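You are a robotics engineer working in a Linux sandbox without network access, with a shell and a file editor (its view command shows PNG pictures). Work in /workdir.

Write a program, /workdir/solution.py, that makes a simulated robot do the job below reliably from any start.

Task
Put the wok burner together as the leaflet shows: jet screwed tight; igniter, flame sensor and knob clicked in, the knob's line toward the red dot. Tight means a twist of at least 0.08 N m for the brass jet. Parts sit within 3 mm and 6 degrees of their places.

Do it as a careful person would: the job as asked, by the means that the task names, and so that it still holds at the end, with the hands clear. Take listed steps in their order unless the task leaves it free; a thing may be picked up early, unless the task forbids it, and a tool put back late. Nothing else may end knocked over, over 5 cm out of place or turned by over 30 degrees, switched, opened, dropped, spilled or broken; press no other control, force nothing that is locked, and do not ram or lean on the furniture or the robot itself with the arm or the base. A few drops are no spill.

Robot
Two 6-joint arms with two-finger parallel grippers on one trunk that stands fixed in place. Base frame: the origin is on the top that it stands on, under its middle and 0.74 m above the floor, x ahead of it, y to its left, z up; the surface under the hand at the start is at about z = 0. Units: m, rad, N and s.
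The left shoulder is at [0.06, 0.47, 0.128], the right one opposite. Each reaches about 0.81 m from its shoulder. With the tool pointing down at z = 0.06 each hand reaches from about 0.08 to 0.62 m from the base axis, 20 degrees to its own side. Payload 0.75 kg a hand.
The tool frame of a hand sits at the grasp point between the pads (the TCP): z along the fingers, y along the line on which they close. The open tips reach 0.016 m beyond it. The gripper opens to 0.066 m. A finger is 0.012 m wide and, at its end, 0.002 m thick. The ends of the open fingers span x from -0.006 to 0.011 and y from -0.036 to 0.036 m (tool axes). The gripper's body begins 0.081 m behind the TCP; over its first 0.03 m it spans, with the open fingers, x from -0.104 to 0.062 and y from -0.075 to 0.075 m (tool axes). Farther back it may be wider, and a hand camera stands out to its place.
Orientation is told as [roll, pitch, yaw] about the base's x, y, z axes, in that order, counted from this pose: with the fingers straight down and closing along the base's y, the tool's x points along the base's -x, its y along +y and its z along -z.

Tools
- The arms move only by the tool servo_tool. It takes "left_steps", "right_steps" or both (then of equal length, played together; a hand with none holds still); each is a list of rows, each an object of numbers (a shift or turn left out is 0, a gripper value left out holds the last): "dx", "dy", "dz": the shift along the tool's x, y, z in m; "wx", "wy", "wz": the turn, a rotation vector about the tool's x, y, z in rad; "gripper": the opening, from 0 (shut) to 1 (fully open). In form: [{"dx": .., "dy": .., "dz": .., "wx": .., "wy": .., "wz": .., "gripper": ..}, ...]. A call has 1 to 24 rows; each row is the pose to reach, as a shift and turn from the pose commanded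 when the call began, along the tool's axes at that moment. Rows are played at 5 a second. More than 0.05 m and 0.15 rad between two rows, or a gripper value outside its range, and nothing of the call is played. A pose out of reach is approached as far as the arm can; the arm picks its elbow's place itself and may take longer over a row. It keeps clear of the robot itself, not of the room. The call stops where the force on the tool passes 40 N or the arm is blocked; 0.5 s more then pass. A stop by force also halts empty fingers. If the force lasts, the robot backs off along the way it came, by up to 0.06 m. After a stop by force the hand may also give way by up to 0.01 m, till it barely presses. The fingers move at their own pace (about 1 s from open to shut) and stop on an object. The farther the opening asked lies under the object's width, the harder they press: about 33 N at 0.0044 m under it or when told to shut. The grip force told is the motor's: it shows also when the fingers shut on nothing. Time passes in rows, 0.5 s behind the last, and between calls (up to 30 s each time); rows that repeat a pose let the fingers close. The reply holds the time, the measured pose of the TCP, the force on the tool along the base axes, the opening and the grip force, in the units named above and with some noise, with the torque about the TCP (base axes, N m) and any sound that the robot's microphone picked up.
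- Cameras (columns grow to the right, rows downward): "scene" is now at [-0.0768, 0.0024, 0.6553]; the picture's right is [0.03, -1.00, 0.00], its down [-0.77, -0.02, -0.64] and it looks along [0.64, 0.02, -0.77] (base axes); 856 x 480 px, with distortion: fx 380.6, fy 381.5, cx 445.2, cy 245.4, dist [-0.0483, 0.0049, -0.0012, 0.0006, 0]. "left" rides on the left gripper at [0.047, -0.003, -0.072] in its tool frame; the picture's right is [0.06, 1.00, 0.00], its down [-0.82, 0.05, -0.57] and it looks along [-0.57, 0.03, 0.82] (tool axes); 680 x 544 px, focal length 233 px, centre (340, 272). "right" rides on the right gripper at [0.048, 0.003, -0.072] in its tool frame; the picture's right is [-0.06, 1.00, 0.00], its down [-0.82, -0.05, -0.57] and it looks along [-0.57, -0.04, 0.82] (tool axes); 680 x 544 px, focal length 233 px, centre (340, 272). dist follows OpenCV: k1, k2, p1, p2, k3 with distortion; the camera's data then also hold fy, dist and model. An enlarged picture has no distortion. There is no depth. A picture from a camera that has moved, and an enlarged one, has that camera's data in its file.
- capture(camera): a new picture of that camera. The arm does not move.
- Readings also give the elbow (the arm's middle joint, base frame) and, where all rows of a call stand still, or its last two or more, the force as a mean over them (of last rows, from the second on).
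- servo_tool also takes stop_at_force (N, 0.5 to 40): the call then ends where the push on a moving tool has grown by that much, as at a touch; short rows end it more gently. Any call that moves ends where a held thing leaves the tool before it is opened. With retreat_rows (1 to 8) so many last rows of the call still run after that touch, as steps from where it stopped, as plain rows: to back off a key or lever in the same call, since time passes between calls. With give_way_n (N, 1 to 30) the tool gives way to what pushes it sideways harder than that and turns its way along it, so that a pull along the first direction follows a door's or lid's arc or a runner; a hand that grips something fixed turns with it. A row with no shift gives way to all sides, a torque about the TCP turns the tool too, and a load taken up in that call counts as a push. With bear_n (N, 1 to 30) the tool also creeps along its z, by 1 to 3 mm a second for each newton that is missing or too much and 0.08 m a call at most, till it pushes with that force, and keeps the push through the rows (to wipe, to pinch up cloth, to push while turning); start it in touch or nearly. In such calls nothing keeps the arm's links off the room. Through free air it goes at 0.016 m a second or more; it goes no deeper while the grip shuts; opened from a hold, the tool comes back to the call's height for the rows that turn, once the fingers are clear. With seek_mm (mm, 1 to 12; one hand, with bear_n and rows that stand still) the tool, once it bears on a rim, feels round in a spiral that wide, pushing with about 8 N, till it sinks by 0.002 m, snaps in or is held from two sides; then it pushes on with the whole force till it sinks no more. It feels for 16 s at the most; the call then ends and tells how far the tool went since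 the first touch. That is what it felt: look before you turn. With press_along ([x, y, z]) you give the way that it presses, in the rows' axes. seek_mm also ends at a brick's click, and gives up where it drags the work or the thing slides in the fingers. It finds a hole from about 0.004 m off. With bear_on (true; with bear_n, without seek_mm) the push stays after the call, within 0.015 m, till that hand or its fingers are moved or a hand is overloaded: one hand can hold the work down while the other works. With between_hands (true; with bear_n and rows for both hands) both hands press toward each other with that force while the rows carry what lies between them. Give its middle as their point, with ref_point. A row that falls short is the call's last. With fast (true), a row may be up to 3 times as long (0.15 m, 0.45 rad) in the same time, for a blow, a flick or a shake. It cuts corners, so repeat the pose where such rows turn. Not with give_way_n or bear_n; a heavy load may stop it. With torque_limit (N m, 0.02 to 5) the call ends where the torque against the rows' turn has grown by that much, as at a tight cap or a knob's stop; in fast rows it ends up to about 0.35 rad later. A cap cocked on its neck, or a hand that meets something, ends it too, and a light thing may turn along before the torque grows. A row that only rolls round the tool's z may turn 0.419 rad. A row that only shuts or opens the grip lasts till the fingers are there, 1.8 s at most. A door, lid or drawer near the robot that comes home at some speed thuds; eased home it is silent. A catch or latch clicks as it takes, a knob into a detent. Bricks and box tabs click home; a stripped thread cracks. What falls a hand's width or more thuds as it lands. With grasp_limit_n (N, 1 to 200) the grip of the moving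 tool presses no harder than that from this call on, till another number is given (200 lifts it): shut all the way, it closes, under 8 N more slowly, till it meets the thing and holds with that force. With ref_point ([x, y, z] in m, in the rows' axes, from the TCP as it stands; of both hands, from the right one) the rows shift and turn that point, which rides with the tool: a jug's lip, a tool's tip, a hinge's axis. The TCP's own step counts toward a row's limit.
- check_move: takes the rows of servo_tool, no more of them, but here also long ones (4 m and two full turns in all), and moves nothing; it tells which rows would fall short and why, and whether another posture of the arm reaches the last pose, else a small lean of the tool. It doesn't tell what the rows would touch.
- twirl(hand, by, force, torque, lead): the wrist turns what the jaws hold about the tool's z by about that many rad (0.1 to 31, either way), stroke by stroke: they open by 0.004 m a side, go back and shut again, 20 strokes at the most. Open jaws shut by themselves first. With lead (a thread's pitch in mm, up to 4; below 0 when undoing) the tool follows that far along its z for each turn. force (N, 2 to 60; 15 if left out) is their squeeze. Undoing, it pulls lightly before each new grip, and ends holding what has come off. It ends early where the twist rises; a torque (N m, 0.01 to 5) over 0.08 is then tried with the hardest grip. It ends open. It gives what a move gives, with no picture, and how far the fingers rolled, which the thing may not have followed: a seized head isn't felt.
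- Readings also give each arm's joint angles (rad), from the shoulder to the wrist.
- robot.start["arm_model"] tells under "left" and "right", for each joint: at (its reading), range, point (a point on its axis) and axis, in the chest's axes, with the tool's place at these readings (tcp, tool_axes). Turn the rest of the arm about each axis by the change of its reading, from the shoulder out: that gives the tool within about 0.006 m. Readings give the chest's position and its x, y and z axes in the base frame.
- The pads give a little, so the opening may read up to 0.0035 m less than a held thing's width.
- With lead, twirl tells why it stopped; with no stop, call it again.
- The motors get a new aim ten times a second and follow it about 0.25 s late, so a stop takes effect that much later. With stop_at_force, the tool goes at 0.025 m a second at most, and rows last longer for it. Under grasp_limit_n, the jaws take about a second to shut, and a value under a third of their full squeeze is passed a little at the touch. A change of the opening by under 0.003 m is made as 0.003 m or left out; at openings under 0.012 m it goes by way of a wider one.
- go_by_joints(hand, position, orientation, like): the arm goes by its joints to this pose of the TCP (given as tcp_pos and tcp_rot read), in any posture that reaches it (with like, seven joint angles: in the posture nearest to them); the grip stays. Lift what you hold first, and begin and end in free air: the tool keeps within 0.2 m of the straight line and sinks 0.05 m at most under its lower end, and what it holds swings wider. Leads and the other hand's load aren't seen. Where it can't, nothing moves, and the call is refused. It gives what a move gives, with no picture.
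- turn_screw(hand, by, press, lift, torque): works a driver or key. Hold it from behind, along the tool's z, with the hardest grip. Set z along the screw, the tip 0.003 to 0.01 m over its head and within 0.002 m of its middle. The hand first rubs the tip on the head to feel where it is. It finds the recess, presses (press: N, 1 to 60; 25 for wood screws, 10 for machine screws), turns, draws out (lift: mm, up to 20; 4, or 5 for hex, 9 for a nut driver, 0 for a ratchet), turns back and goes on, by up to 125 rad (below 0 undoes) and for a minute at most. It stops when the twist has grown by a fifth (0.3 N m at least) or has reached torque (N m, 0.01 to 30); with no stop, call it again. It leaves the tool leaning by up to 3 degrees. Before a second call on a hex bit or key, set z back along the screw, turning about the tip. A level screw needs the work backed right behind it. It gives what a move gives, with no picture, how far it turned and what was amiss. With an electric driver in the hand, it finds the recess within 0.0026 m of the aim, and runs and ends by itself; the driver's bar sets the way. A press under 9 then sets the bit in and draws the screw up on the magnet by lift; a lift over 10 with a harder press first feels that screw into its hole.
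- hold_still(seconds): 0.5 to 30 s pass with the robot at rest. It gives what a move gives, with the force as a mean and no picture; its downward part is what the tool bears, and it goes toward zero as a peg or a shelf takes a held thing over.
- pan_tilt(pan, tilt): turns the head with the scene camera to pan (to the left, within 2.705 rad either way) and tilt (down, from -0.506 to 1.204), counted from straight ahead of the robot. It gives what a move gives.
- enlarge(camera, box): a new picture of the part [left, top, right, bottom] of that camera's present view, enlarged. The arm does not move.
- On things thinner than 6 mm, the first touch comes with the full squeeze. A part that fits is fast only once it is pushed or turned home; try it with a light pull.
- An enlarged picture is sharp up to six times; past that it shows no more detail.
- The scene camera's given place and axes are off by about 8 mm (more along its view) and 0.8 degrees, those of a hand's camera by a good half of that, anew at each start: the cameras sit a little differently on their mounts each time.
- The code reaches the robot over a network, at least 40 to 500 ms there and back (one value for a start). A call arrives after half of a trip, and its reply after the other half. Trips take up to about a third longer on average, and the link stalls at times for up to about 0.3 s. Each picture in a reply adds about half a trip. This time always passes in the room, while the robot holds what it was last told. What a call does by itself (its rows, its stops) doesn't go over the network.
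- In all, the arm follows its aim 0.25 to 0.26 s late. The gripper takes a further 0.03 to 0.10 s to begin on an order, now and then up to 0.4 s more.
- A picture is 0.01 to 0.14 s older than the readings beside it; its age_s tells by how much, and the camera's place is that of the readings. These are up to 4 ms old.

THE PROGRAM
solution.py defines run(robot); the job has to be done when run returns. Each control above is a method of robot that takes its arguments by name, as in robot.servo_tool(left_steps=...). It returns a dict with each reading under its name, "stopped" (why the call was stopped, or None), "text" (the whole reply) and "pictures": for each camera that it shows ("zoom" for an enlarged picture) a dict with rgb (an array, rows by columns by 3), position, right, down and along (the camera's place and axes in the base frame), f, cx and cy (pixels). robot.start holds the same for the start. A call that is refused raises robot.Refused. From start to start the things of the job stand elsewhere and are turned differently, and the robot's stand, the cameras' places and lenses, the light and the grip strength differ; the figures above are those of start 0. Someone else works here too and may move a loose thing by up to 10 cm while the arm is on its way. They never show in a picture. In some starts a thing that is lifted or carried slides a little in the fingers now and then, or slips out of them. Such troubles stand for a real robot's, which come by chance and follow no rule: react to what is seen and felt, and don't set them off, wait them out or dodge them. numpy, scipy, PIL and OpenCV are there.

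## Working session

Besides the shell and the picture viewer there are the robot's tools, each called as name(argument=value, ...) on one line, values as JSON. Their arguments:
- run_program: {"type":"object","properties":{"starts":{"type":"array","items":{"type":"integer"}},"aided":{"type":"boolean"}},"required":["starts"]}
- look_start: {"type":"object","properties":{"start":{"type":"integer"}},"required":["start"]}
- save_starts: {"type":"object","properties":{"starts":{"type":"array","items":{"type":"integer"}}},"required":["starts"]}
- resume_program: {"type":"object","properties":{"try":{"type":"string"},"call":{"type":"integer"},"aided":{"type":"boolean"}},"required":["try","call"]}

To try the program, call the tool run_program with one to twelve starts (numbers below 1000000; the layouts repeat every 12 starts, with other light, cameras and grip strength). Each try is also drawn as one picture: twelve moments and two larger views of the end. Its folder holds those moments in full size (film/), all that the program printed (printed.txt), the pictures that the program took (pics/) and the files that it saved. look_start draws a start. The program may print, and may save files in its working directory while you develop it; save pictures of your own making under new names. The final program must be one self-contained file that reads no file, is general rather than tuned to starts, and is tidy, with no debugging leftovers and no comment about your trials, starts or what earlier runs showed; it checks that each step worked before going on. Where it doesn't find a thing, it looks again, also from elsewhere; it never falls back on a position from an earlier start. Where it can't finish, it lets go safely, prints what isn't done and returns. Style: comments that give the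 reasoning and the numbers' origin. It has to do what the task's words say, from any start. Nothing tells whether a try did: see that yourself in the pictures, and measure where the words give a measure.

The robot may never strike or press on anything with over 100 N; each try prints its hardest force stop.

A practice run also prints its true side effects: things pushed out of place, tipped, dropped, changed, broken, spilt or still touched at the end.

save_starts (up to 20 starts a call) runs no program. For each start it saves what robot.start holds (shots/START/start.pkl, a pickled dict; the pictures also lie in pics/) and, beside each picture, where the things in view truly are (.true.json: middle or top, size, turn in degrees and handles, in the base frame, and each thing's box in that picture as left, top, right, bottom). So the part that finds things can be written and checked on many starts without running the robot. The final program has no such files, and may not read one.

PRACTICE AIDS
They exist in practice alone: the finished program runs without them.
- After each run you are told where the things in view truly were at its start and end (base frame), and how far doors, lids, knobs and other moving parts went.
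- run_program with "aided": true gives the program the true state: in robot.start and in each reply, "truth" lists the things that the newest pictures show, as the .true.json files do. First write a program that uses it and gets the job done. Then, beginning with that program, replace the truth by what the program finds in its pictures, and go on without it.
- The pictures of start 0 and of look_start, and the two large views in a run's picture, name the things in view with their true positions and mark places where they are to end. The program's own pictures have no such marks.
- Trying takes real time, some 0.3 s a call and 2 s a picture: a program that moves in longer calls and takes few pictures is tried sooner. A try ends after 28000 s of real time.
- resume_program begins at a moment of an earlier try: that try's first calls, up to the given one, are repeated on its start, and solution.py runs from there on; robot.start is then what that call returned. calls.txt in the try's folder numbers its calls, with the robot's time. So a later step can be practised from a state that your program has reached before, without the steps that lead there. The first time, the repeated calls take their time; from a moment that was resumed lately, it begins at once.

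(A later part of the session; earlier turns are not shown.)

```bash
cd /workdir && cat src/c_shapes.py src/d_arm.py
```

```text
# ----------------------------------------------------------------------------- the kit
# Sizes in this section are in mm and were measured on the kit. The burner's frame has its
# origin on the steel top under the jet, x away from the knob and z up.

def ring(inner, outer, height, lead):
    """A ring whose bore is chamfered at both ends."""
    return Turned([(outer, 0), (outer, height), (inner + lead, height), (inner, height - lead),
                   (inner, lead), (inner + lead, 0)])


def peg(radius, low, high, at=(0, 0)):
    return Turned([(0, low), (radius, low), (radius, high), (0, high)], at)


def slot(y, zs, angle=0.0):
    """The four walls that take the post of a pan support."""
    walls = ((12.4, 16.1), (-9, 9)), ((-15.6, 15.6), (5.3, 9))
    return [box(SLOT_R + side * np.array(xs), y + side * np.array(ys), zs, angle, creases=False)
            for xs, ys in walls for side in (1, -1)]


def place(x, y, z, angle=0.0):
    return pose(rotation=turn(angle * Z)) @ pose(np.array([x, y, z]) * MM)


SPINDLE_X, DOT_X, PIN_Y, SLOT_R, BOARD, TABLE = -115, -84, 69, 108, -45, -57
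SLOT_ANGLES = np.array([135, 45, -45, -135]) * DEG
RACK_YS = (-190, -250, -310, -370)
SLOTS = [place(SLOT_R, 0, 0, angle) for angle in SLOT_ANGLES]
RACKS = [place(SLOT_R, y, BOARD) for y in RACK_YS]
# The red dot, the collar and stud in the middle, the spindle, two sockets and four slots.
FITTINGS = [
    peg(3.8, 0, 0.1, (DOT_X, 0)),
    Turned([(15.8, 0), (20.8, 0), (20.8, 5.1), (19.3, 6.6), (15.8, 6.6)]),
    Turned([(0, 0), (7.9, 0), (7.9, 3.7), (2.9, 3.7), (2.9, 11), (1.9, 12), (0, 12)]),
    Turned([(0, 0), (8.1, 0), (8.1, 4.2), (7, 5.2), (2.9, 5.2), (2.9, 17.6), (1.7, 18.8),
            (0, 18.8)], (SPINDLE_X, 0)),
    *(Turned([(3, 0), (8, 0), (8, 13.7), (3.9, 13.7), (3, 12.6)], (0, y)) for y in (PIN_Y, -PIN_Y)),
    *(wall for angle in SLOT_ANGLES for wall in slot(0, (0, 17.3), angle))]
# The burner's base; the board under it and the table.
BASE = box((-150, 125), (-125, 125), (BOARD, 0))
TOPS = [Block([(x, side * y, z) for x, y in ((-183, 426), (-179, 430), (152, 430), (156, 426))
               for side in (1, -1) for z in (TABLE, BOARD)]),
        box((-600, 400), (-620, 620), (-100, TABLE))]
# On the board: the supports' racks, two holders and the bezel's rails.
STANDS = [*(wall for y in RACK_YS for wall in slot(y, (BOARD, BOARD + 13.5))),
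          *(peg(9, BOARD, BOARD + 14, (-132, y)) for y in (-250, -310)),
          *(box((-67, -17), (y - 3, y + 3), (BOARD, BOARD + 8)) for y in (-363, -387))]
# Out of bounds: the room of the leaflet behind the base, and all beyond the table's edges.
BOUNDS = [Block([(x, y, z) for y in (-270, 255)
                 for x, z in ((174, TABLE), (340, TABLE), (340, 270), (220, 270))]),
          box((400, 500), (-660, 660), (TABLE, 270)),
          *(box((-200, 500), (side * 660, side * 760), (TABLE, 270)) for side in (1, -1))]


class Part(Body):
    """A loose part. Its frame has the origin in the middle of its foot.

    mass: in kg, from its size and metal. seats: where it belongs, in the burner's frame.
    depth: how far it is led into its seat; fall: how far it then slides on by itself.
    holds: where fingers can take it, each (middle, width, ways, bites), with the hand's yaws
    in degrees and how far the tips may reach past that middle. marks: what shows its turn,
    which repeats folds times (0: it is round). rests: the tilts at which it lies still.
    """

    def __init__(self, name, colour, mass, solids, seats, depth, holds, marks=(), folds=0,
                 rests=(0, 180), reversible=False, fastening=None, fall=0):
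        super().__init__(list(solids) + list(marks))
        self.name, self.colour, self.seats, self.holds = name, colour, seats, holds
        self.depth, self.folds, self.rests = depth * MM, folds, np.array(rests) * DEG
        self.reversible, self.fastening, self.mass, self.fall = reversible, fastening, mass, fall * MM
        self.slack = 5 * MM * bool(fastening)       # how proud it may stand till it is fastened
        self.marks = Body(marks, spacing=MM) if marks else None
        self.skin = self.surface(4 * MM)
        self.coat = self.skin[np.hypot(*self.skin[:, :2].T) > 4 * MM]       # but for bare steel pins
        self.middle = (self.skin.min(0) + self.skin.max(0)) / 2
        self.radius = np.linalg.norm(self.skin - self.middle, axis=1).max()
        self.spacing = float(np.clip(self.radius / 20, 0.8 * MM, 2 * MM))
        self.outline = Body(solids, spacing=2 * self.spacing)
        self.sure = False       # whether T was seen clearly, or is a guess
        self.seat, self.fast = None, False      # the seat that it has been seen in; fastened?

    @property
    def centre(self):
        return carry(self.T, self.middle)

    def about(self, centre, R):
        return pose(centre - R @ self.middle, R)


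def kit():
    """The parts in the leaflet's order."""
    pin = [Turned([(0, 0), (2, 0), (3, 1), (3, 12.1), (6, 12.1), (6, 31), (5, 32), (1.9, 32),
                   (1.9, 41), (1, 41.8), (0, 41.8)])]
    pin_holds = [((0, 0, 22), 12, [0], (3.5, 2, 0.6)), *(((0, 0, z), 12, [0], [2]) for z in (15, 29))]
    support = [box((-11.6, 11.6), (-5, 5), (0, 65), creases=False),
               Block([(x, y, z) for y in (-5, 5) for x, z in (
                   (11.6, 65), (11.6, 77.3), (-61.2, 77.3), (-61.2, 69.4), (-32, 65))], False)]
    return [
        Part("jet", "brass", 0.03,
             [Turned([(3.6, 0), (8.9, 0), (8.9, 13), (8, 13), (4, 17), (0, 17), (0, 10), (3, 10),
                      (3, 0.6)])],
             [place(0, 0, 3.6)], 8.4, [((0, 0, 7.5), 17.6, [0], (3.5, 1.5))], rests=(0, 90, 180),
             fastening="thread"),
        Part("igniter", "white", 0.01, pin, [place(0, PIN_Y, 1.1)], 12.7, pin_holds, rests=[90],
             fastening="click"),
        Part("flame sensor", "copper", 0.02, pin, [place(0, -PIN_Y, 1.1)], 12.7, pin_holds, rests=[90],
             fastening="click"),
        Part("mixing tube", "grey", 0.1, [ring(21.1, 26, 26, 1)], [place(0, 0, 0)], 7,
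             [((0, 0, 16), 52, [0], [6])], rests=(0, 90), reversible=True),
        Part("burner head", "grey", 0.25,
             [Turned([(10.8, 0), (19.5, 0), (20.5, 1), (20.5, 7), (26.1, 7), (26.1, 13),
                      (15.1, 13), (15.1, 22.2), (14, 23.4), (10.8, 23.4)]),
              Turned([(37.8, 7), (56, 7), (56, 13), (42.4, 13), (42.4, 17.6),
                      (41.2, 18.8), (37.8, 18.8)])],
             [place(0, 0, 19)], 7, [((0, 0, 19), 30.2, range(0, 120, 15), (4, 2.5))], folds=3,
             marks=[box((-37.7, -25.8), (-4.9, 4.9), (7.5, 12.2), k * 120 * DEG) for k in range(3)]),
        # Its weight levers this ring out of a shallow grip, and in a deep one the inner
        # finger meets the head's collar before the ring is down.
        Part("flame ring", "brass", 0.45, [ring(43, 56, 13, 1)], [place(0, 0, 32)], 0.5,
             [((0, 49.5, 10), 13, (0, 180), [6.5])], rests=[0], reversible=True, fall=5.5),
        Part("cover ring", "black", 0.3,
             [Turned([(38, 0), (41, 0), (42.3, 1), (42.3, 5.8), (58, 5.8), (58, 9.9), (56, 11.9),
                      (40, 11.9), (38, 9.9)])],
             [place(0, 0, 39.2)], 6, [((0, 48, 8), 20, (0, 180), [5])]),
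        Part("crown", "brass", 0.1, [ring(15.3, 21, 18, 1)], [place(0, 0, 32)], 10.5,
             [((0, 0, 12), 42, [0], (5, 3))], rests=(0, 90),
             reversible=True),
        Part("centre disc", "black", 0.1,
             [Turned([(0, 0), (13.8, 0), (14.8, 1), (14.8, 5), (23, 5), (23, 10.2), (20.8, 12.4),
                      (0, 13.7)])],
             [place(0, 0, 45)], 5, [((0, 0, 7.5), 46, [0], (4.5, 3))]),
        *(Part("pan support", "black", 0.17, support, SLOTS, 17.5,
               [((-6, 0, 68), 10, (0, 180), [8]), ((0, 0, 48), 23.2, (90, -90), [5])], folds=1) for _ in SLOTS),
        Part("bezel", "green", 0.01, [ring(8.4, 23, 5, 0.7)], [place(SPINDLE_X, 0, 0)], 19,
             [((0, 0, 3), 46, [0], (1.8, 0.8, -0.3))], rests=[0], reversible=True),
        Part("knob", "black", 0.02,
             [Turned([(3, 0), (17, 0), (17, 20), (15, 22), (0, 22), (0, 15), (3, 15)])],
             [place(SPINDLE_X, 0, 5.2)], 14, [((0, 0, 12), 34, range(0, 360, 15), [6])], folds=1,
             marks=[box((1.5, 15), (-1.5, 1.5), (22, 22.2))], rests=(0, 90, 180), fastening="click")]


# The hand's frame has its origin midway between the fingertips and the axes of the tool.
OPEN = 0.066
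# Sections of a finger: z, x from and to, y from and to (counted from the tip's inner face).
FINGER_END = (0, -4.9, 4.9, -0.2, 1.4), (-45, -23.5, 15.5, 5.1, 16.8)
FINGER_PAD = (1, -6, 6, 0, 1.6), (-12, -9.9, 7.7, 1.2, 5.5)     # as felt: 1 mm more than is seen
FINGER_ROOT = ((-42, -23.5, 16, 4, 18), (-62, -32, 29, 4, 28), (-75, -32, 29, 5, 29),
               (-97, -23, 21, 5, 29))
# The fingers' rail, the two cameras and the wrist, with a little to spare.
PALM = [box((-34, 26), (-76, 76), (-124, -94)), box((20, 62), (-13, 13), (-101, -76)),
        box((-108, -52), (-23, 23), (-158, -106)), box((-54, 22), (-24, 24), (-245, -120))]
# The least room that the robot keeps around an arm's foot, from the shoulder.
FOOT = Turned([(0, -128), (97, -128), (97, -28), (70, 40), (0, 40)])
MAST = peg(90, 0, 600, (-110, 0))       # and that around the head's mast, in the base frame


@functools.lru_cache(None)
def finger_pair(sections, gap_mm):
    return [Block([(x, side * (gap_mm / 2 + y), z) for z, x0, x1, y0, y1 in sections
                   for x in (x0, x1) for y in (y0, y1)], False) for side in (1, -1)]


def fingers(gap):
    return [piece for sections in (FINGER_END, FINGER_ROOT)
            for piece in finger_pair(sections, round(gap / MM))]


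@functools.lru_cache(None)
def hand_cloud(gap_mm):
    """Points all over the hand, closest together at the fingers' ends."""
    return np.vstack([Body(finger_pair(FINGER_END, gap_mm)).surface(5 * MM),
                      Body(finger_pair(FINGER_PAD, gap_mm)).surface(3 * MM),
                      Body(finger_pair(FINGER_ROOT, gap_mm) + PALM).surface(16 * MM)])
# ----------------------------------------------------------------------------- an arm

class Trouble(Exception):
    """A step did not work out; the message tells what was seen or felt."""


class Stopped(Trouble):
    """The robot ended a move by itself."""


class Lost(Exception):
    """The job cannot be finished."""


DOWN = np.diag([-1.0, 1.0, -1.0])       # the tool's axes at roll = pitch = yaw = 0
JOINTS = [0, 1, 3, 4, 5, 6]             # of the seven readings, the third is no joint
# Rows stay a little under the 0.05 m, 0.15 rad and 0.419 rad of roll that servo_tool takes.
ROW_SHIFT, ROW_TURN, ROW_ROLL, ROWS = 0.047, 0.143, 0.41, 24
STIFFNESS = np.array([43, 265, 227, 78, 37, 10.4])      # of the joints' servos, N m / rad
RUN_UP = np.array([4, 6, 9, 6, 9, 6]) / 1000            # thrice the scatter of their commands, rad


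def tool_axes(yaw, lean=0.0):
    """Fingers down, then leaning toward the heading yaw."""
    return turn(yaw * Z) @ turn(-lean * Y) @ DOWN


class Chain:
    """The kinematics of one arm, from the robot's own model."""

    def __init__(self, start, name):
        model, chest = start["arm_model"][name], np.array(start["chest position"])
        self.zero = np.array(model["at"])[JOINTS]
        self.low, self.high = np.array(model["range"])[JOINTS].T
        self.points = np.array(model["point"])[JOINTS] + chest
        self.axes = unit(np.array(model["axis"])[JOINTS])
        axes = Rotation.from_matrix(np.array(model["tool_axes"]).T).as_matrix()
        self.tcp = pose(np.array(model["tcp"]) + chest, axes)
        # The model's rounding aside, the last joint turns exactly about the tool's z.
        self.handedness = np.sign(self.axes[5] @ axes[:, 2])
        self.points[5], self.axes[5] = self.tcp[:3, 3], self.handedness * axes[:, 2]
        self.shoulder = self.points[1]

    def links(self, q):
        """The tool's pose, and a point and the direction of each joint's axis."""
        M, points, axes = np.eye(4), [], []
        for point, axis, angle in zip(self.points, self.axes, q - self.zero):
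            points.append(carry(M, point))
            axes.append(M[:3, :3] @ axis)
            R = turn(axis * angle)
            M = M @ pose(point - R @ point, R)
        return M @ self.tcp, np.array(points), np.array(axes)

    def forward(self, q):
        return self.links(q)[0]

    def jacobian(self, q, point):
        _, points, axes = self.links(q)
        return np.c_[np.cross(axes, point - points), axes].T

    def gravity(self, q):
        """The weight's torque on each joint. Rough masses do: Lag scales the result."""
        T, p, axes = self.links(q)
        masses = ((0.8, 0.3 * p[1] + 0.7 * p[2], 2), (1.1, 0.3 * p[2] + 0.7 * p[4], 3),
                  (0.8, (p[4] + T[:3, 3]) / 2, 5))
        return sum((np.cross(at - p, -9.8 * mass * Z) * axes).sum(1) * (np.arange(6) < bearers)
                   for mass, at, bearers in masses)

    def solve(self, poses):
        """Joint angles for many tool poses, elbow up and wrist unflipped; NaN out of reach.
        The last three axes meet in a point, which splits the problem in two."""
        def about(axis, angles):
            return Rotation.from_rotvec(np.nan_to_num(angles)[:, None] * axis).as_matrix()

        def swing(axis, a, b):
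            a, b = (v - np.multiply.outer(v @ axis, axis) for v in (a, b))
            return np.arctan2(np.cross(a, b) @ axis, (a * b).sum(-1))

        def undo(R, v):
            return np.einsum("nji,nj->ni", R, v)

        a, wrist = self.axes, self.points[4]
        upper, fore = self.points[2] - self.shoulder, wrist - self.points[2]
        to = (poses @ np.r_[carry(inverse(self.tcp), wrist), 1])[:, :3] - self.shoulder
        waist = swing(a[0], np.cross(a[1], Z), to)
        cosine = ((to * to).sum(1) - upper @ upper - fore @ fore) / 2 / length(upper) / length(fore)
        elbow = np.arccos(cosine.clip(-1, 1)) - swing(a[2], upper, fore)
        lift = swing(a[1], upper + about(a[2], elbow) @ fore, undo(about(a[0], waist), to))
        R = about(a[0], waist) @ about(a[1], lift) @ about(a[2], elbow)
        R = R.transpose(0, 2, 1) @ poses[:, :3, :3] @ self.tcp[:3, :3].T
        sense = np.sign(swing(a[4], a[3], a[5]) * self.zero[4])
        roll = swing(a[3], a[4], sense * np.cross(a[3], R @ a[5]))
        pitch = swing(a[4], a[5], undo(about(a[3], roll), R @ a[5]))
        spin = swing(a[5], a[4], undo(about(a[3], roll) @ about(a[4], pitch), R @ a[4]))
        q = wrap(self.zero + np.c_[waist, lift, elbow, roll, pitch, spin])
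        return np.where(abs(cosine)[:, None] < 1, q, np.nan)

    def discomfort(self, q, least=0.3):
        """0 for an easy posture, growing toward a stretched or folded elbow, a straight
        wrist and the joints' ends; infinite where the arm cannot be steered any more."""
        room = np.minimum(q - self.low, self.high - q)
        upper, fore = self.points[2] - self.shoulder, self.points[4] - self.points[2]
< truncated lines 279-310 >
...self.DOUBT) / 1000)
        self.posture = np.zeros(6)

    @staticmethod
    def terms(own, load, ways):
        """own and load are the torques of the arm's weight and of what acts on the hand."""
        return block_diag(*np.c_[np.ones(6), own, ways, ways * abs(own + load)])

    def lead(self, own, load, ways):
        return self.terms(own, load, ways) @ self.weights.mean - load / STIFFNESS

    def learn(self, q, own, load, ways, leads, noise, slid):
        """Only joints that slid tell their lead. What the model misses changes with the posture."""
        drift, self.posture = 0.0003 + 0.003 * min(length(q - self.posture), 0.5), q
        self.weights.cover[::2, ::2] += drift ** 2 * np.eye(12)
        self.weights.learn(self.terms(own, load, ways)[slid], (leads + load / STIFFNESS)[slid],
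                           noise[slid][:, slid])


class Arm:
    """One arm with its hand. All poses are true ones of the fingertips' frame, in the frame
    in which the head saw the burner; the motors' readings are corrected to that."""

    def __init__(self, robot, name):
        self.robot, self.name, self.side = robot, name, 1 if name == "left" else -1
        self.chain, self.lag = Chain(robot.start, name), Lag()
        self.foot = Body([FOOT], pose(self.chain.shoulder))
        self.read(robot.start)
        self.aim, self.ways = self.q, np.zeros(6)
        self.tips = pose((3.6 * MM, 0, 15 * MM))      # the hand's frame in the tool's
        self.lens = Lens(robot, name)
        self.mount = inverse(self.command) @ camera_pose(robot.start["pictures"][name])
        self.eye = inverse(self.tips) @ self.mount      # the camera in the hand's frame
        self.part, self.grip, self.parked, self.clicked = None, None, False, False
        size = self.error_terms(self.q).shape[1]
        self.errors = Estimate(np.zeros(size), np.ones(size))

    # -- where the hand is

    def read(self, reply):
        # The angles come in steps of 1.5 mrad, the tool's place to 0.1 mm: use both.
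        q = np.array(reply[self.name + "_joint angles"])[JOINTS]
        place = self.chain.forward(q)[:3, 3]
        J = self.chain.jacobian(q, place)[:3]
        miss = reply[self.name + "_tcp_pos"] - place
        self.q = q + J.T @ np.linalg.solve(J @ J.T + 0.2 ** 2 * np.eye(3), miss)
        self.gap = reply[self.name + "_width"]
        self.reply = reply

    def view(self, points=None):
        """A picture by the hand's camera. Its given pose is finer than the joints' readings."""
        picture = self.lens.shoot(self.pose @ self.eye, points)
        T = self.chain.forward(self.q)
        J = self.chain.jacobian(self.q, T[:3, 3])
        miss = twist_between(T, camera_pose(picture) @ inverse(self.mount))
        self.q = self.q + np.linalg.lstsq(J, miss, rcond=1e-3)[0]
        return View(picture, self.pose @ self.eye)

    def error_terms(self, q):
        """How the hand's true pose differs from the read one, per unit of each likely cause:
        joint offsets and their change with the angle, bending, the hand's and the foot's seat."""
        T = self.chain.forward(q) @ self.tips
        J = self.chain.jacobian(q, T[:3, 3])
        foot = np.eye(6)
        foot[:3, 3:] = np.cross(np.eye(3), T[:3, 3] - self.chain.shoulder).T
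        return np.hstack([spread(8 * MM, 0.3 * DEG), foot[:, 3:] * 0.8 * DEG, J * 1.5 * DEG,
                          J * np.sin(q) * 0.5 * DEG, J * np.cos(q) * 0.5 * DEG,
                          J * self.chain.gravity(q) / STIFFNESS * 0.3,
                          spread(4 * MM, 0.7 * DEG, 3 * DEG, T[:3, :3])])

    def correction(self, q):
        tips = (self.chain.forward(q) @ self.tips)[:3, 3]
        return motion(self.error_terms(q) @ self.errors.mean, tips)

    def pose_at(self, q):
        return self.correction(q) @ self.chain.forward(q) @ self.tips

    @property
    def pose(self):
        return self.pose_at(self.q)

    def doubt(self):
        terms = self.error_terms(self.q)
        floor = spread(0.7 * MM, 0.25 * DEG) ** 2
        return np.linalg.cholesky(terms @ self.errors.cover @ terms.T + floor)

    def seen_at(self, T, cover):
        """Learns from a true pose. The plain offsets may drift, so the last look counts most."""
        self.errors.cover[:6, :6] += np.diag([0.05] * 3 + [0.3] * 3) ** 2
        twist = twist_between(self.chain.forward(self.q) @ self.tips, T)
        self.errors.learn(self.error_terms(self.q), twist,
                          9 * cover + spread(0.15 * MM, 0.05 * DEG) ** 2)

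    def joints_for(self, poses):
        """Joint angles for many poses, to a few mm: enough to choose among them."""
        tips = inverse(self.chain.forward(self.q)) @ self.pose
        return self.chain.solve(np.asarray(poses) @ inverse(tips))

    def solve(self, T, leeway=6 * DEG):
        """Joint angles for a pose. At the end of its reach the hand leans outward a little."""
        q, leans = self.q, np.arange(0, leeway + 1e-6, 0.5 * DEG)
        for _ in range(3):
            goal = inverse(self.correction(q)) @ T
            axis = unit(np.cross(goal[:3, 3] - self.chain.shoulder, Z))
            goals = np.tile(goal, (len(leans), 1, 1))
            goals[:, :3, :3] = Rotation.from_rotvec(np.outer(leans, axis)).as_matrix() @ goal[:3, :3]
            options = self.chain.solve(goals @ inverse(self.tips))
            usable = np.isfinite(self.chain.discomfort(options, 0.15))
            if not usable.any():
                raise Trouble(f"the {self.name} hand does not reach {T[:3, 3].round(3)}")
            q = options[usable.argmax()]
        return q

    def reaches(self, poses):
        """Whether it reaches all these poses without the wrist flipping between them."""
        try:
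            return np.ptp([self.solve(T) for T in poses], axis=0).max() < 1 and all(
                self.may_go(T) for T in poses)
        except Trouble:
            return False

    def fingers(self):
        return Body(fingers(self.gap), self.pose)

    def limbs(self):
        """The hand, and upper arm and forearm as rods, for what they hide from the head."""
        points = self.chain.links(self.q)[1]
        return [self.fingers(), Body(PALM, self.pose)] + [
            Body([peg(38, -25, length(b - a) / MM + 25)], pose(a, turn_onto(Z, unit(b - a))))
            for a, b in ((points[1], points[2]), (points[2], points[4]))]

    # -- moving it

    def call(self, control, aim, **arguments):
        """Calls a control that leaves the joints with this command, unless it is stopped:
        then the robot takes the measured pose for its command."""
        try:
            reply = getattr(self.robot, control)(**arguments)
        except self.robot.Refused as refusal:
            raise Trouble(f"the {self.name} arm refused: {refusal}") from None
        self.read(reply)
        self.clicked |= bool(re.search("heard:.*(snap|click)", reply["text"]))
        self.aim = self.q if reply["stopped"] else aim
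        if self.part and self.gap < 0.6 * self.grip.width:
            raise Trouble(f"the {self.part_with().name} has slipped out of the {self.name} hand")
        if reply["stopped"]:
            raise Stopped(f"the {self.name} arm was {reply['stopped']}")

    def part_with(self):
        """Notes that the hand no longer holds its part; where that ends has yet to be seen."""
        part = self.part
        part.T, part.sure = self.pose @ inverse(self.grip.G), False
        self.part = self.grip = None
        return part

    @property
    def command(self):
        return self.chain.forward(self.aim)

    def row(self, aim):
        step = twist_of(inverse(self.command) @ self.chain.forward(aim), np.zeros(3))
        return dict(zip(("dx", "dy", "dz", "wx", "wy", "wz"), step.tolist()))

    def may_go(self, T):
        """Near the arm's foot only the robot can tell whether it lets the hand go to a pose.
        It is asked for one 3 mm nearer and lower, which leaves room for corrections."""
        if self.foot.distance(carry(T, hand_cloud(round(OPEN / MM))), 50 * MM).min() > 40 * MM:
            return True
        aim = self.solve(shifted(T, 3 * MM * (heading(bearing(self.chain.shoulder - T[:3, 3])) - Z)))
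        reply = self.robot.check_move(**{self.name + "_steps": [self.row(aim)]})
        return "no clear posture" not in reply["text"]

    def send(self, aims, gap=None, when=0, **options):
        """Plays joint commands as rows of servo_tool, split to its limits. The fingers go
        to the gap from the row numbered when."""
        path = [self.aim]
        for aim in aims:
            step = twist_between(self.chain.forward(path[-1]), self.chain.forward(aim))
            limit = ROW_TURN if (aim - path[-1])[:5].any() else ROW_ROLL
            count = int(max(length(step[:3]) / ROW_SHIFT, length(step[3:]) / limit)) + 1
            path += list(np.linspace(path[-1], aim, count + 1)[1:])
        when = when % (len(path) - 1) + 1
        for first in range(1, len(path), ROWS):
            some = path[first:first + ROWS]
            rows = [self.row(aim) for aim in some]
            if gap is not None and 0 <= when - first < ROWS:
                rows[when - first]["gripper"] = float(np.clip(gap / OPEN, 0, 1))
            self.call("servo_tool", some[-1], **{self.name + "_steps": rows}, **options)

    def jump(self, aim):
        """Gives the joints a new command directly. Rows of servo_tool land up to a tenth of
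        their length off; this is good to 0.2 mm and makes the commanded pose known again."""
        T = self.chain.forward(aim)
        angles = Rotation.from_matrix(T[:3, :3] @ DOWN).as_euler("xyz")
        self.call("go_by_joints", aim, hand=self.name, position=T[:3, 3].tolist(),
                  orientation=angles.tolist(), like=np.insert(aim, 2, 0).tolist())

    def torques(self, q):
        """Those of the arm's own weight, and of the part in the hand."""
        load = np.zeros(6)
        if self.part:
            centre = carry(self.chain.forward(q) @ self.tips @ inverse(self.grip.G), self.part.middle)
            load = -9.8 * self.part.mass * self.chain.jacobian(q, centre)[2]
        return self.chain.gravity(q), load

    def leading(self, path):
        """The commands under which the joints really run along the path. A joint that is to
        stay is kept amid its friction."""
        path = np.array([self.q, *path])
        aims, moving = [], np.ptp(path, axis=0) > 0.0015
        for before, q in zip(path, path[1:]):
            self.ways = np.where(abs(q - before) > 1e-4, np.sign(q - before), self.ways) * moving
            aims.append(q + self.lag.lead(*self.torques(q), self.ways))
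        return aims

    def follow(self, path, gap=None, when=0):
        aims = self.leading(path)
        self.send(aims + aims[-1:], gap, when)     # one row more lets the arm come to rest

    def step(self, q):
        """Goes to near joint angles through free air, and learns from where it comes to rest."""
        before = self.q
        self.jump(self.leading([q])[0])
        self.call("hold_still", self.aim, seconds=0.5)
        # The robot solves for the joints to some 3 mrad of the tool's turn.
        scatter = np.linalg.solve(self.chain.jacobian(self.q, self.command[:3, 3]),
                                  spread(0.25 * MM, 0.003))
        self.lag.learn(self.q, *self.torques(self.q), self.ways, self.aim - self.q,
                       scatter @ scatter.T, self.ways * (self.q - before) > RUN_UP / 2)

    def near(self, T):
        """Joint angles for a near pose: over a few cm the joints' way there is straight."""
        q = self.solve(T)
        if abs(q - self.q).max() > 1:
            raise Trouble(f"the {self.name} wrist would have to flip")
        return q

    def move(self, T):
        self.step(self.near(T))

    def feel(self, T, step=2 * MM):
        """Moves in short rows to a pose that may lie beyond a touch."""
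        twist = twist_between(self.pose, T)
        count = int(max(length(twist[:3]), length(twist[3:]) / 10) / step) + 2
        self.follow(np.linspace(self.q, self.near(T), count)[1:])

    def approach(self, T, back, within, attempts=4):
        """Comes to pose T from the offset back. Only a joint that slides ends where it is
        told, so all get a run-up; what is learnt from a miss corrects the next attempt."""
        goal = self.near(T)
        way = goal - self.solve(shifted(T, back))
        before = goal - np.copysign(np.maximum(abs(way), RUN_UP), way)
        for attempt in range(attempts):
            self.step(before)
            self.step(goal)
            if length((T - self.pose)[:3, 3] / within) < 1 + 0.3 * attempt:
                break

    def push(self, force, **options):
        """Leans on what the hand touches with this force. The joints are springs, so a mere
        shift of the command would push sideways as well."""
        torques = self.chain.jacobian(self.q, self.pose[:3, 3])[:3].T @ force
        self.ways = np.clip(torques / STIFFNESS / 0.005, -1, 1)
        aim = self.q + torques / STIFFNESS + self.lag.lead(*self.torques(self.q), self.ways)
        self.send([(self.aim + aim) / 2, aim, aim], **options)

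    def jaws(self, gap, force=200):
        """Takes the strain off the arm first, so that it neither springs nor drags."""
        self.push(0 * Z, gap=gap, when=-1, grasp_limit_n=force)

    def swing(self, corners, pace=0.95):
        """Joint angles through some postures, a row apart, slower at both ends."""
        path = np.vstack([np.linspace(a, b, 5, False) for a, b in zip(corners, corners[1:])]
                         + [corners[-1]])
        poses = [self.chain.forward(q) for q in path]
        twists = [twist_between(A, B) for A, B in zip(poses, poses[1:])]
        rows = np.cumsum([0] + [max(length(t[:3]) / ROW_SHIFT, length(t[3:]) / ROW_TURN, 1e-6)
                                for t in twists])
        speeds = np.r_[0.4, np.ones(int(rows[-1] / pace + 0.3)), 0.4]
        marks = rows[-1] * speeds.cumsum() / speeds.sum()
        return list(np.transpose([np.interp(marks, rows, angles) for angles in path.T]))

    def rolled(self, q, angle):
        """The same posture with the last joint at that angle about the tool's z."""
        return np.r_[q[:5], self.chain.handedness * angle]

    def roll(self, angle, torque):
        """Turns the last joint alone toward that angle, till it meets that much torque.
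        Tells whether it did. One full call of rows is slow enough for the stop's delay."""
        try:
            self.send(np.linspace(self.aim, self.rolled(self.aim, angle), ROWS + 1)[1:],
                      torque_limit=torque)
        except Stopped as stop:
            return "torque" in str(stop)
        return False

    def roll_axis(self):
        """Where the last joint's axis passes the fingertips."""
        return (self.pose + self.pose_at(self.q + np.pi * np.eye(6)[5]))[:3, 3] / 2
```

```bash
cd /workdir && sed -n 96,138p src/d_arm.py; cat src/e_find.py
```

```text
        return np.where(abs(cosine)[:, None] < 1, q, np.nan)

    def discomfort(self, q, least=0.3):
        """0 for an easy posture, growing toward a stretched or folded elbow, a straight
        wrist and the joints' ends; infinite where the arm cannot be steered any more."""
        room = np.minimum(q - self.low, self.high - q)
        upper, fore = self.points[2] - self.shoulder, self.points[4] - self.points[2]
        bend = angle_between(upper, fore) + q[:, 2] - self.zero[2]
        tight = np.c_[room / 0.3, (bend - 0.25) / 0.65, q[:, 4] / 0.6, (2.9 - bend) / 0.5,
                      (2.2 - abs(q[:, 3])) / 0.9]
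        cost = ((1 - tight).clip(0) ** 2).sum(1)
        return np.where((tight > least).all(1), 8 * cost, np.inf)


class Estimate:
    """Unknown weights of a linear model, learnt measurement by measurement (Kalman)."""

    def __init__(self, mean, deviation):
        self.mean, self.cover = np.array(mean, float), np.diag(np.square(deviation, dtype=float))

    def learn(self, rows, values, noise):
        gain = self.cover @ rows.T @ np.linalg.inv(rows @ self.cover @ rows.T + noise)
        self.mean += gain @ (values - rows @ self.mean)
        self.cover -= gain @ rows @ self.cover


class Lag:
    """How far a joint's command has to lead the joint: a sag under the arm's weight, and a
    friction that grows with that load and changes sides with the way the joint moves."""

    # Per joint, in mrad: offset, sag per N m, friction, friction per N m; typical values
    # of these arms, which each move then corrects.
    TYPICAL = ((0, 0, 2.7, 0), (0, -2.7, 6, 1.5), (0, -1.3, 3.5, 0.6), (0, -15, 2.2, 1),
               (0, -10, 4, 2), (0, 0, 3.5, 0))
    DOUBT = ((1, 0, 0.7, 0), (3, 0.6, 2, 0.5), (3, 0.6, 1.5, 0.4), (1, 6, 0.7, 2), (2, 8, 1, 3),
             (1, 0, 1, 0))

    def __init__(self):
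        self.weights = Estimate(np.ravel(self.TYPICAL) / 1000, np.ravel(self.DOUBT) / 1000)
        self.posture = np.zeros(6)

    @staticmethod
    def terms(own, load, ways):


# ----------------------------------------------------------------------------- finding parts

# Brightness, red over green and green over blue (logarithms): the middle and the spread of
# each paint, wide enough for daylight, lamplight and shade.
COLOURS = {"brass": ((4.55, 0.22, 0.6), (0.45, 0.2, 0.2)),
           "copper": ((4.85, 0.42, 0.4), (0.45, 0.17, 0.25)),
           "white": ((5.35, 0, 0), (0.28, 0.12, 0.12)),
           "grey": ((4.75, 0.08, 0.08), (0.35, 0.12, 0.12)),
           "black": ((4.2, -0.05, -0.08), (0.5, 0.13, 0.16)),
           "green": ((4.95, -0.37, -0.05), (0.45, 0.2, 0.17)),
           "red": ((4.7, 1, -0.05), (0.5, 0.3, 0.3))}
# Shares of a part's edges that show: wood grain and clutter give under 0.4, the wrong part
# up to 0.6.
CLEAR, SURE, FAINT = 0.62, 0.55, 0.3
PAINT = 0.3                 # what the right colour counts beside them
UPRIGHT = 0.03              # decides between upright and upside down where both fit alike


def tones(logs):
    return logs @ np.array([[1 / 3, 1, 0], [1 / 3, -1, 1], [1 / 3, 0, -1]], np.float32)


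def likeness(values, middle, width):
    return np.exp(-0.5 * (((values - middle) / width) ** 2).sum(-1))


def paint_match(views, part, blockers):
    """How much of the part's visible surface has the part's colour."""
    found = [0.0]
    for view in views:
        rays = unit(carry(part.T, part.middle + 0.9 * (sample(part.coat, 300) - part.middle)) - view.eye)
        depth = part.cut(view.eye, rays)
        free = depth < first_cut(blockers, view.eye, rays)
        points = view.eye + rays[free] * depth[free, None]
        u, v = view.project(points[view.shows(points)])[0].round().astype(int).T
        found += list(likeness(tones(view.level(0)[v, u]), *COLOURS[part.colour]))
    return float(np.mean(found))


def credible(support, paint):
    """Clear edges are enough, since glossy paint mirrors its surroundings; faint ones
    need the right colour too."""
    return support + min(paint, SURE - FAINT) > SURE + 0.05


class Chart:
    """Views from one place, laid flat as a map of the table, for the search by colour."""

    CELL = 2 * MM

    def __init__(self, views, tops):
        self.views, self.eye = views, views[0].eye
        x, y = np.mgrid[0.02:0.74:self.CELL, -0.7:0.74:self.CELL]
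        self.points = np.dstack([x, y, tops.T[2, 3] + (BOARD + 8) * MM + 0 * x]).astype(np.float32)
        self.tones, seen = np.zeros_like(self.points), np.zeros(x.shape, bool)
        for view in views:
            u, v = (view.project(self.points)[0] / 2).astype(np.float32).transpose(2, 0, 1)
            shown = view.shows(self.points)
            self.tones[shown] = tones(cv2.remap(view.level(1), u, v, cv2.INTER_LINEAR)[shown])
            seen |= shown
        rays = unit(self.points - self.eye).reshape(-1, 3)
        heights = self.eye[2] + rays[:, 2] * tops.cut(self.eye, rays) - tops.T[2, 3]
        heights = (heights.reshape(x.shape) / MM).round()
        # A spot is odd where it differs from the surface that belongs there: the steel, the
        # base's sides, the board, the table, or the dark plates under the arms.
        plates = (x < 0.165) & (abs(abs(y) - 0.46) < 0.105)
        surfaces = [(heights == 0, 5), ((heights < 0) & (heights > BOARD), 5), (heights == BOARD, 5),
                    ((heights == TABLE) & ~plates, 13), (plates & (y > 0), 13), (plates & (y < 0), 13)]
        self.odd = (seen & (heights >= TABLE)).astype(np.float32)
        for area, doubt in surfaces:
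            if (area & seen).any():
                near = ndimage.maximum_filter(area, doubt)
                self.odd[near] *= 1 - self.plainness(area & seen)[near]

    def plainness(self, area):
        """How like its surface each spot is. Shade is followed by a mean over some 30 mm
        that leaves out what stands out."""
        ground = np.median(self.tones[area], axis=0)
        for _ in range(3):
            weights = area * (likeness(self.tones, ground, (0.2, 0.04, 0.07)) + 1e-3)
            sums = np.dstack([self.tones * weights[..., None], weights]).astype(np.float32)
            sums = cv2.blur(cv2.blur(sums, (31, 31)), (31, 31))
            ground = sums[..., :3] / (sums[..., 3:] + 1e-9)
        return likeness(self.tones, ground, (0.25, 0.05, 0.08))

    def spots(self, colour, inner, outer, blockers, count):
        """Rays to the likeliest patches of that colour with the shape of that ring or disc."""
        patches = self.odd * likeness(self.tones, *COLOURS[colour])
        known = patches > 0.05
        known[known] = np.isfinite(first_cut(blockers, self.eye, unit(self.points[known] - self.eye)))
        patches[ndimage.binary_dilation(known)] = 0
        half = int(outer / self.CELL) + 9
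        x, y = self.CELL * np.mgrid[-half:half + 1, -half:half + 1]
        radii, sectors = np.hypot(x, y), (np.arctan2(y, x) % np.pi * 6 / np.pi).astype(int)
        on, *around = (cv2.filter2D(patches, -1, area / area.sum()) for area in (
            (radii >= inner) & (radii <= outer),
            *((radii > outer + 8 * MM) & (sectors == k) for k in range(6))))
        # A stripe, such as the board's edge, goes on to both sides; a part does not.
        merit = cv2.GaussianBlur(on - 0.9 * np.max(around, axis=0), (0, 0), 1.5)
        peaks = np.nonzero((merit == ndimage.maximum_filter(merit, 9)) & (merit > 0.02))
        best = np.argsort(-merit[peaks])[:count]
        return list(zip(merit[peaks][best], unit(self.points[peaks][best] - self.eye)))


def leaning(tilts, step):
    """Rotations that tip a part by each tilt in all directions, about a step apart."""
    return [turn(way * Z) @ turn(tilt * Y) for tilt in tilts
            for way in np.linspace(0, 2 * np.pi, int(2 * np.pi * np.sin(tilt) / step) + 1, False)]


def attitudes(part):
    """How a part may lie: at rest, or leaning on something as high as the board."""
    if part.name == "pan support":
        return [turn(way * Z) @ turn(side * X) for way in np.arange(0, 360, 6) * DEG
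                for side in (np.pi / 2, -np.pi / 2)]
    step = min(4 * MM / part.radius, 15 * DEG)
    leans = np.arange(0, min(17 * MM / part.radius, 46 * DEG), step)
    tilts = np.unique((part.rests[:, None] + np.r_[leans, -leans]).clip(0, np.pi))
    return leaning(tilts, step)


def spin_marks(views, part, T, blockers):
    """Turns a part about its axis to where its spokes or its line show."""
    def merit(angle):
        marks = part.marks.at(T @ pose(rotation=turn(angle * Z)))
        traces = [Trace(view, [marks], [part.outline.at(T), *blockers], T[:3, 3]) for view in views]
        return sum(len(trace.points) * (trace.scores(np.zeros((1, 6)), MM)[0] - 0.2)
                   for trace in traces if len(trace.points))
    return T @ pose(rotation=turn(Z * max(np.arange(0, 360 / part.folds, 5) * DEG, key=merit)))


class Sighting:
    """A part fitted to some views, starting from pose T that is off by about shift and tilt."""

    def __init__(self, views, part, T, blockers, shift, tilt, spun=False):
        centre = carry(T, part.middle)
        unsure = spread(shift, tilt, tilt if part.folds and not spun else 1e-4, T[:3, :3])
        grain = float(np.clip(max(shift, tilt * part.radius) / 2, 0.7 * MM, 2 * MM))
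        model = part.outline if spun else part
        fit = Fit(views, [model.at(T)], blockers, centre, unsure, grain)
        if spun:
            T = spin_marks(views, part, fit.M @ T, blockers)
            fit = Fit(views, [part.at(T)], blockers, carry(T, part.middle),
                      spread(shift, tilt, 5 * DEG, T[:3, :3]), MM, search=False)
        self.T, self.support = fit.M @ T, fit.support
        self.paint = paint_match(views, part.at(self.T), blockers)
        # Few edges agree by chance more easily than many.
        self.merit = fit.support * fit.count / (fit.count + 6) + UPRIGHT * self.T[2, 2]
        self.rank = self.merit + PAINT * self.paint


def guesses(view, part, centre, blockers):
    """Rough poses of the part near a point, one for each attitude, the likeliest first."""
    reach = np.clip(part.radius, 15 * MM, 22 * MM)     # a half hidden patch lies off the middle
    steps = np.arange(-reach, reach, 1.2 * MM)
    across = turn_onto(Z, unit(centre - view.eye))[:, :2]
    shifts = np.array(list(itertools.product(steps, steps))) @ across.T
    shifts = shifts[np.linalg.norm(shifts, axis=1) < reach]
    moves = view.project(centre + shifts)[0] - view.project(centre)[0]
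    near = centre + (part.skin - part.middle) * 1.2
    hiding = [body for body in blockers if isinstance(body, Part)
              and np.isfinite(body.cut(near, unit(view.eye - near))).any()]
    paint, tried = likeness(tones(view.level(1)), *COLOURS[part.colour]).astype(np.float32), []
    for R in attitudes(part):
        T = part.about(centre, R)
        trace = Trace(view, [part.outline.at(T)], hiding, centre)
        if len(trace.points):
            pixels = np.float32(view.project(carry(T, sample(part.coat, 20)))[0][:, None] + moves)
            scores = (trace.scores(np.c_[shifts, 0 * shifts], 1.5 * MM, 80) + UPRIGHT * R[2, 2]
                      + PAINT * cv2.remap(paint, pixels / 2, None, cv2.INTER_NEAREST).mean(0)
                      - 0.2 * (shifts ** 2).sum(1) / reach ** 2)
            lean = abs(part.rests - angle_between(R[:, 2], Z)).min()
            tried.append((scores.max() - 0.15 * lean, shifted(T, shifts[scores.argmax()])))
    return [T for _, T in sorted(tried, key=lambda entry: -entry[0])]


class Place(collections.namedtuple("Place", "body local")):
    """A pose that goes along with a body."""

    @property
    def T(self):
        return self.body.T @ self.local


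class Bench:
    """What is known of the burner, of the furniture around it and of the parts."""

    def __init__(self, burner, feet):
        self.parts = kit()
        self.fittings, self.tops = Body(FITTINGS, burner), Body([BASE, *TOPS], burner)
        self.stands, self.bounds = Body(STANDS, burner), Body(BOUNDS, burner)
        self.feet, self.mast = feet, Body([MAST], pose())

    @property
    def burner(self):
        return self.fittings.T

    def move_burner(self, T):
        """The burner stands loose on the board, and takes along what is on it."""
        M = levelled(T, self.burner[2, 3]) @ inverse(self.burner)
        for body in [self.fittings] + [part for part in self.things()[2:] if self.on_burner(part.centre)]:
            body.T = M @ body.T
        base = Block(carry(inverse(self.tops.T) @ self.burner, BASE.corners) / MM)
        self.tops = Body([base, *TOPS], self.tops.T)

    def on_burner(self, point):
        return BASE.distance(carry(inverse(self.burner), [point]) * [1, 1, 0] - MM * Z)[0] < 0

    def things(self, but=None):
        """All that stands on the tops."""
        return [self.fittings, self.stands] + [
            part for part in self.parts if part is not but and part.T is not None]

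    def solids(self, but=None):
        return [self.tops, *self.things(but)]

    def obstacles(self, but=None):
        return [*self.things(but), self.bounds, *self.feet, self.mast]

    def free(self, part, seats, racks=()):
        """Those of some seats on the burner and racks on the board that no other part is in."""
        taken = [other.T[:3, 3] for other in self.things(part)[2:] if other.name == part.name]
        places = [Place(self.stands, T) for T in racks] + [Place(self.fittings, T) for T in seats]
        return [place for place in places
                if all(length(place.T[:3, 3] - foot) > 20 * MM for foot in taken)]

    def grounded(self, part, T, eye):
        """Slides a part along the line of sight till it rests on something, as one picture
        tells its direction far better than its distance. None if it could not lie so."""
        bearers = [self.tops, self.fittings, self.stands] + [
            other for other in self.parts if other.seat is not None]
        skin = carry(T, sample(part.skin, 300))
        shifts = np.arange(-24, 24, 0.8)[:, None] * MM * unit(carry(T, part.middle) - eye)
        room = distances(bearers, (skin + shifts[:, None]).reshape(-1, 3), 4 * MM)
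        room = room.reshape(len(shifts), -1)
        # Of two touches the farther one counts: a part may lie tucked behind an edge.
        best = (abs(room.min(1)) - 0.08 * MM * np.arange(len(shifts))).argmin()
        feet = skin[room[best] < 3 * MM] - carry(T, part.middle)
        ways = np.array([heading(k * 30 * DEG) for k in range(12)])
        if abs(room[best].min()) < 1.5 * MM and (feet @ ways.T).max(0).min() > -4 * MM:
            return shifted(T, shifts[best])
        return None

    def heights(self, points, but=None):
        """How high whatever stands under these points reaches."""
        above = np.atleast_2d(points) * [1, 1, 0] + 0.3 * Z
        return 0.3 - first_cut(self.solids(but), above, 0 * above - Z)

    def drop(self, part, T):
        """How far a part in that pose can sink before it lies on something."""
        skin = carry(T, part.skin)
        return float(np.clip((skin[:, 2] - self.heights(skin, part)).min(), 0, 0.2))

    def rim(self, part, T):
        """How far a part in that pose has to rise to be out of a seat or rack."""
        return part.depth * any(length((place.T - T)[:2, 3]) < 12 * MM
                                for place in self.free(part, part.seats, RACKS))

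    def level_around(self, part, centre):
        around = [centre + share * part.radius * heading(k * 22.5 * DEG)
                  for k in range(16) for share in (0.5, 1.1)]
        return np.ptp(self.heights(around, part).clip(-1)) < 2 * MM

    def settled(self, part, T, eye):
        """Like grounded; and with nothing to lean on, the part lies at rest."""
        centre, tilt = carry(T, part.middle), angle_between(T[:3, 2], Z)
        if part.name != "pan support" and self.level_around(part, centre):
            rest = min(part.rests, key=lambda rest: abs(rest - tilt))
            axis = np.sin(rest) * heading(bearing(T[:3, 2])) + np.cos(rest) * Z
            T = part.about(centre, turn_onto(T[:3, 2], axis) @ T[:3, :3])
        return self.grounded(part, T, eye)

    def recognise(self, view, part, centre, blockers):
        """The best sighting of the part near a point, in a pose in which it could lie."""
        sightings, axes = [], []
        for T in guesses(view, part, centre, blockers)[:30]:
            T = self.settled(part, T, view.eye) if len(sightings) < 4 else None
            if T is not None and all(angle_between(T[:3, 2], a) > 2 * MM / part.radius for a in axes):
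                seen = Sighting([view], part, T, blockers, 2 * MM, 3 * MM / part.radius,
                                bool(part.marks))
                axes += [T[:3, 2], seen.T[:3, 2]]
                seen.T = self.settled(part, seen.T, view.eye)
                if seen.T is not None:
                    sightings.append(seen)
        return max(sightings, key=lambda seen: seen.rank, default=None)

    def search(self, chart, part, hiders, closer):
        """Sightings of the part at the chart's patches of its colour, the likeliest first.
        closer gives an enlarged view of some points."""
        blockers, found = self.solids(part) + hiders, []
        radii = np.linalg.norm(part.skin[:, :2] - part.middle[:2], axis=1)
        spots = chart.spots(part.colour, radii.min() - 4 * MM, max(radii.max(), 8 * MM),
                            [*self.things(part), self.bounds, *self.feet, *hiders], 6)
        for patch, ray in spots:
            ground = self.tops.cut(chart.eye, ray[None])[0]
            if np.isinf(ground) or (found and patch < 0.6 * spots[0][0]):
                continue
            centre = chart.eye + ray * (ground + 9 * MM / ray[2])
            view = closer(around(centre, part.radius + 25 * MM))
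            seen = self.recognise(view, part, centre, blockers)
            if seen and seen.merit + PAINT * patch > FAINT and seen.paint > 0.1 and distances(
                    self.things(part), carry(seen.T, part.skin), MM).min() > -3 * MM:
                found.append((seen.rank + 2 * PAINT * patch, seen))
        return [seen for _, seen in sorted(found, key=lambda entry: -entry[0])]
```

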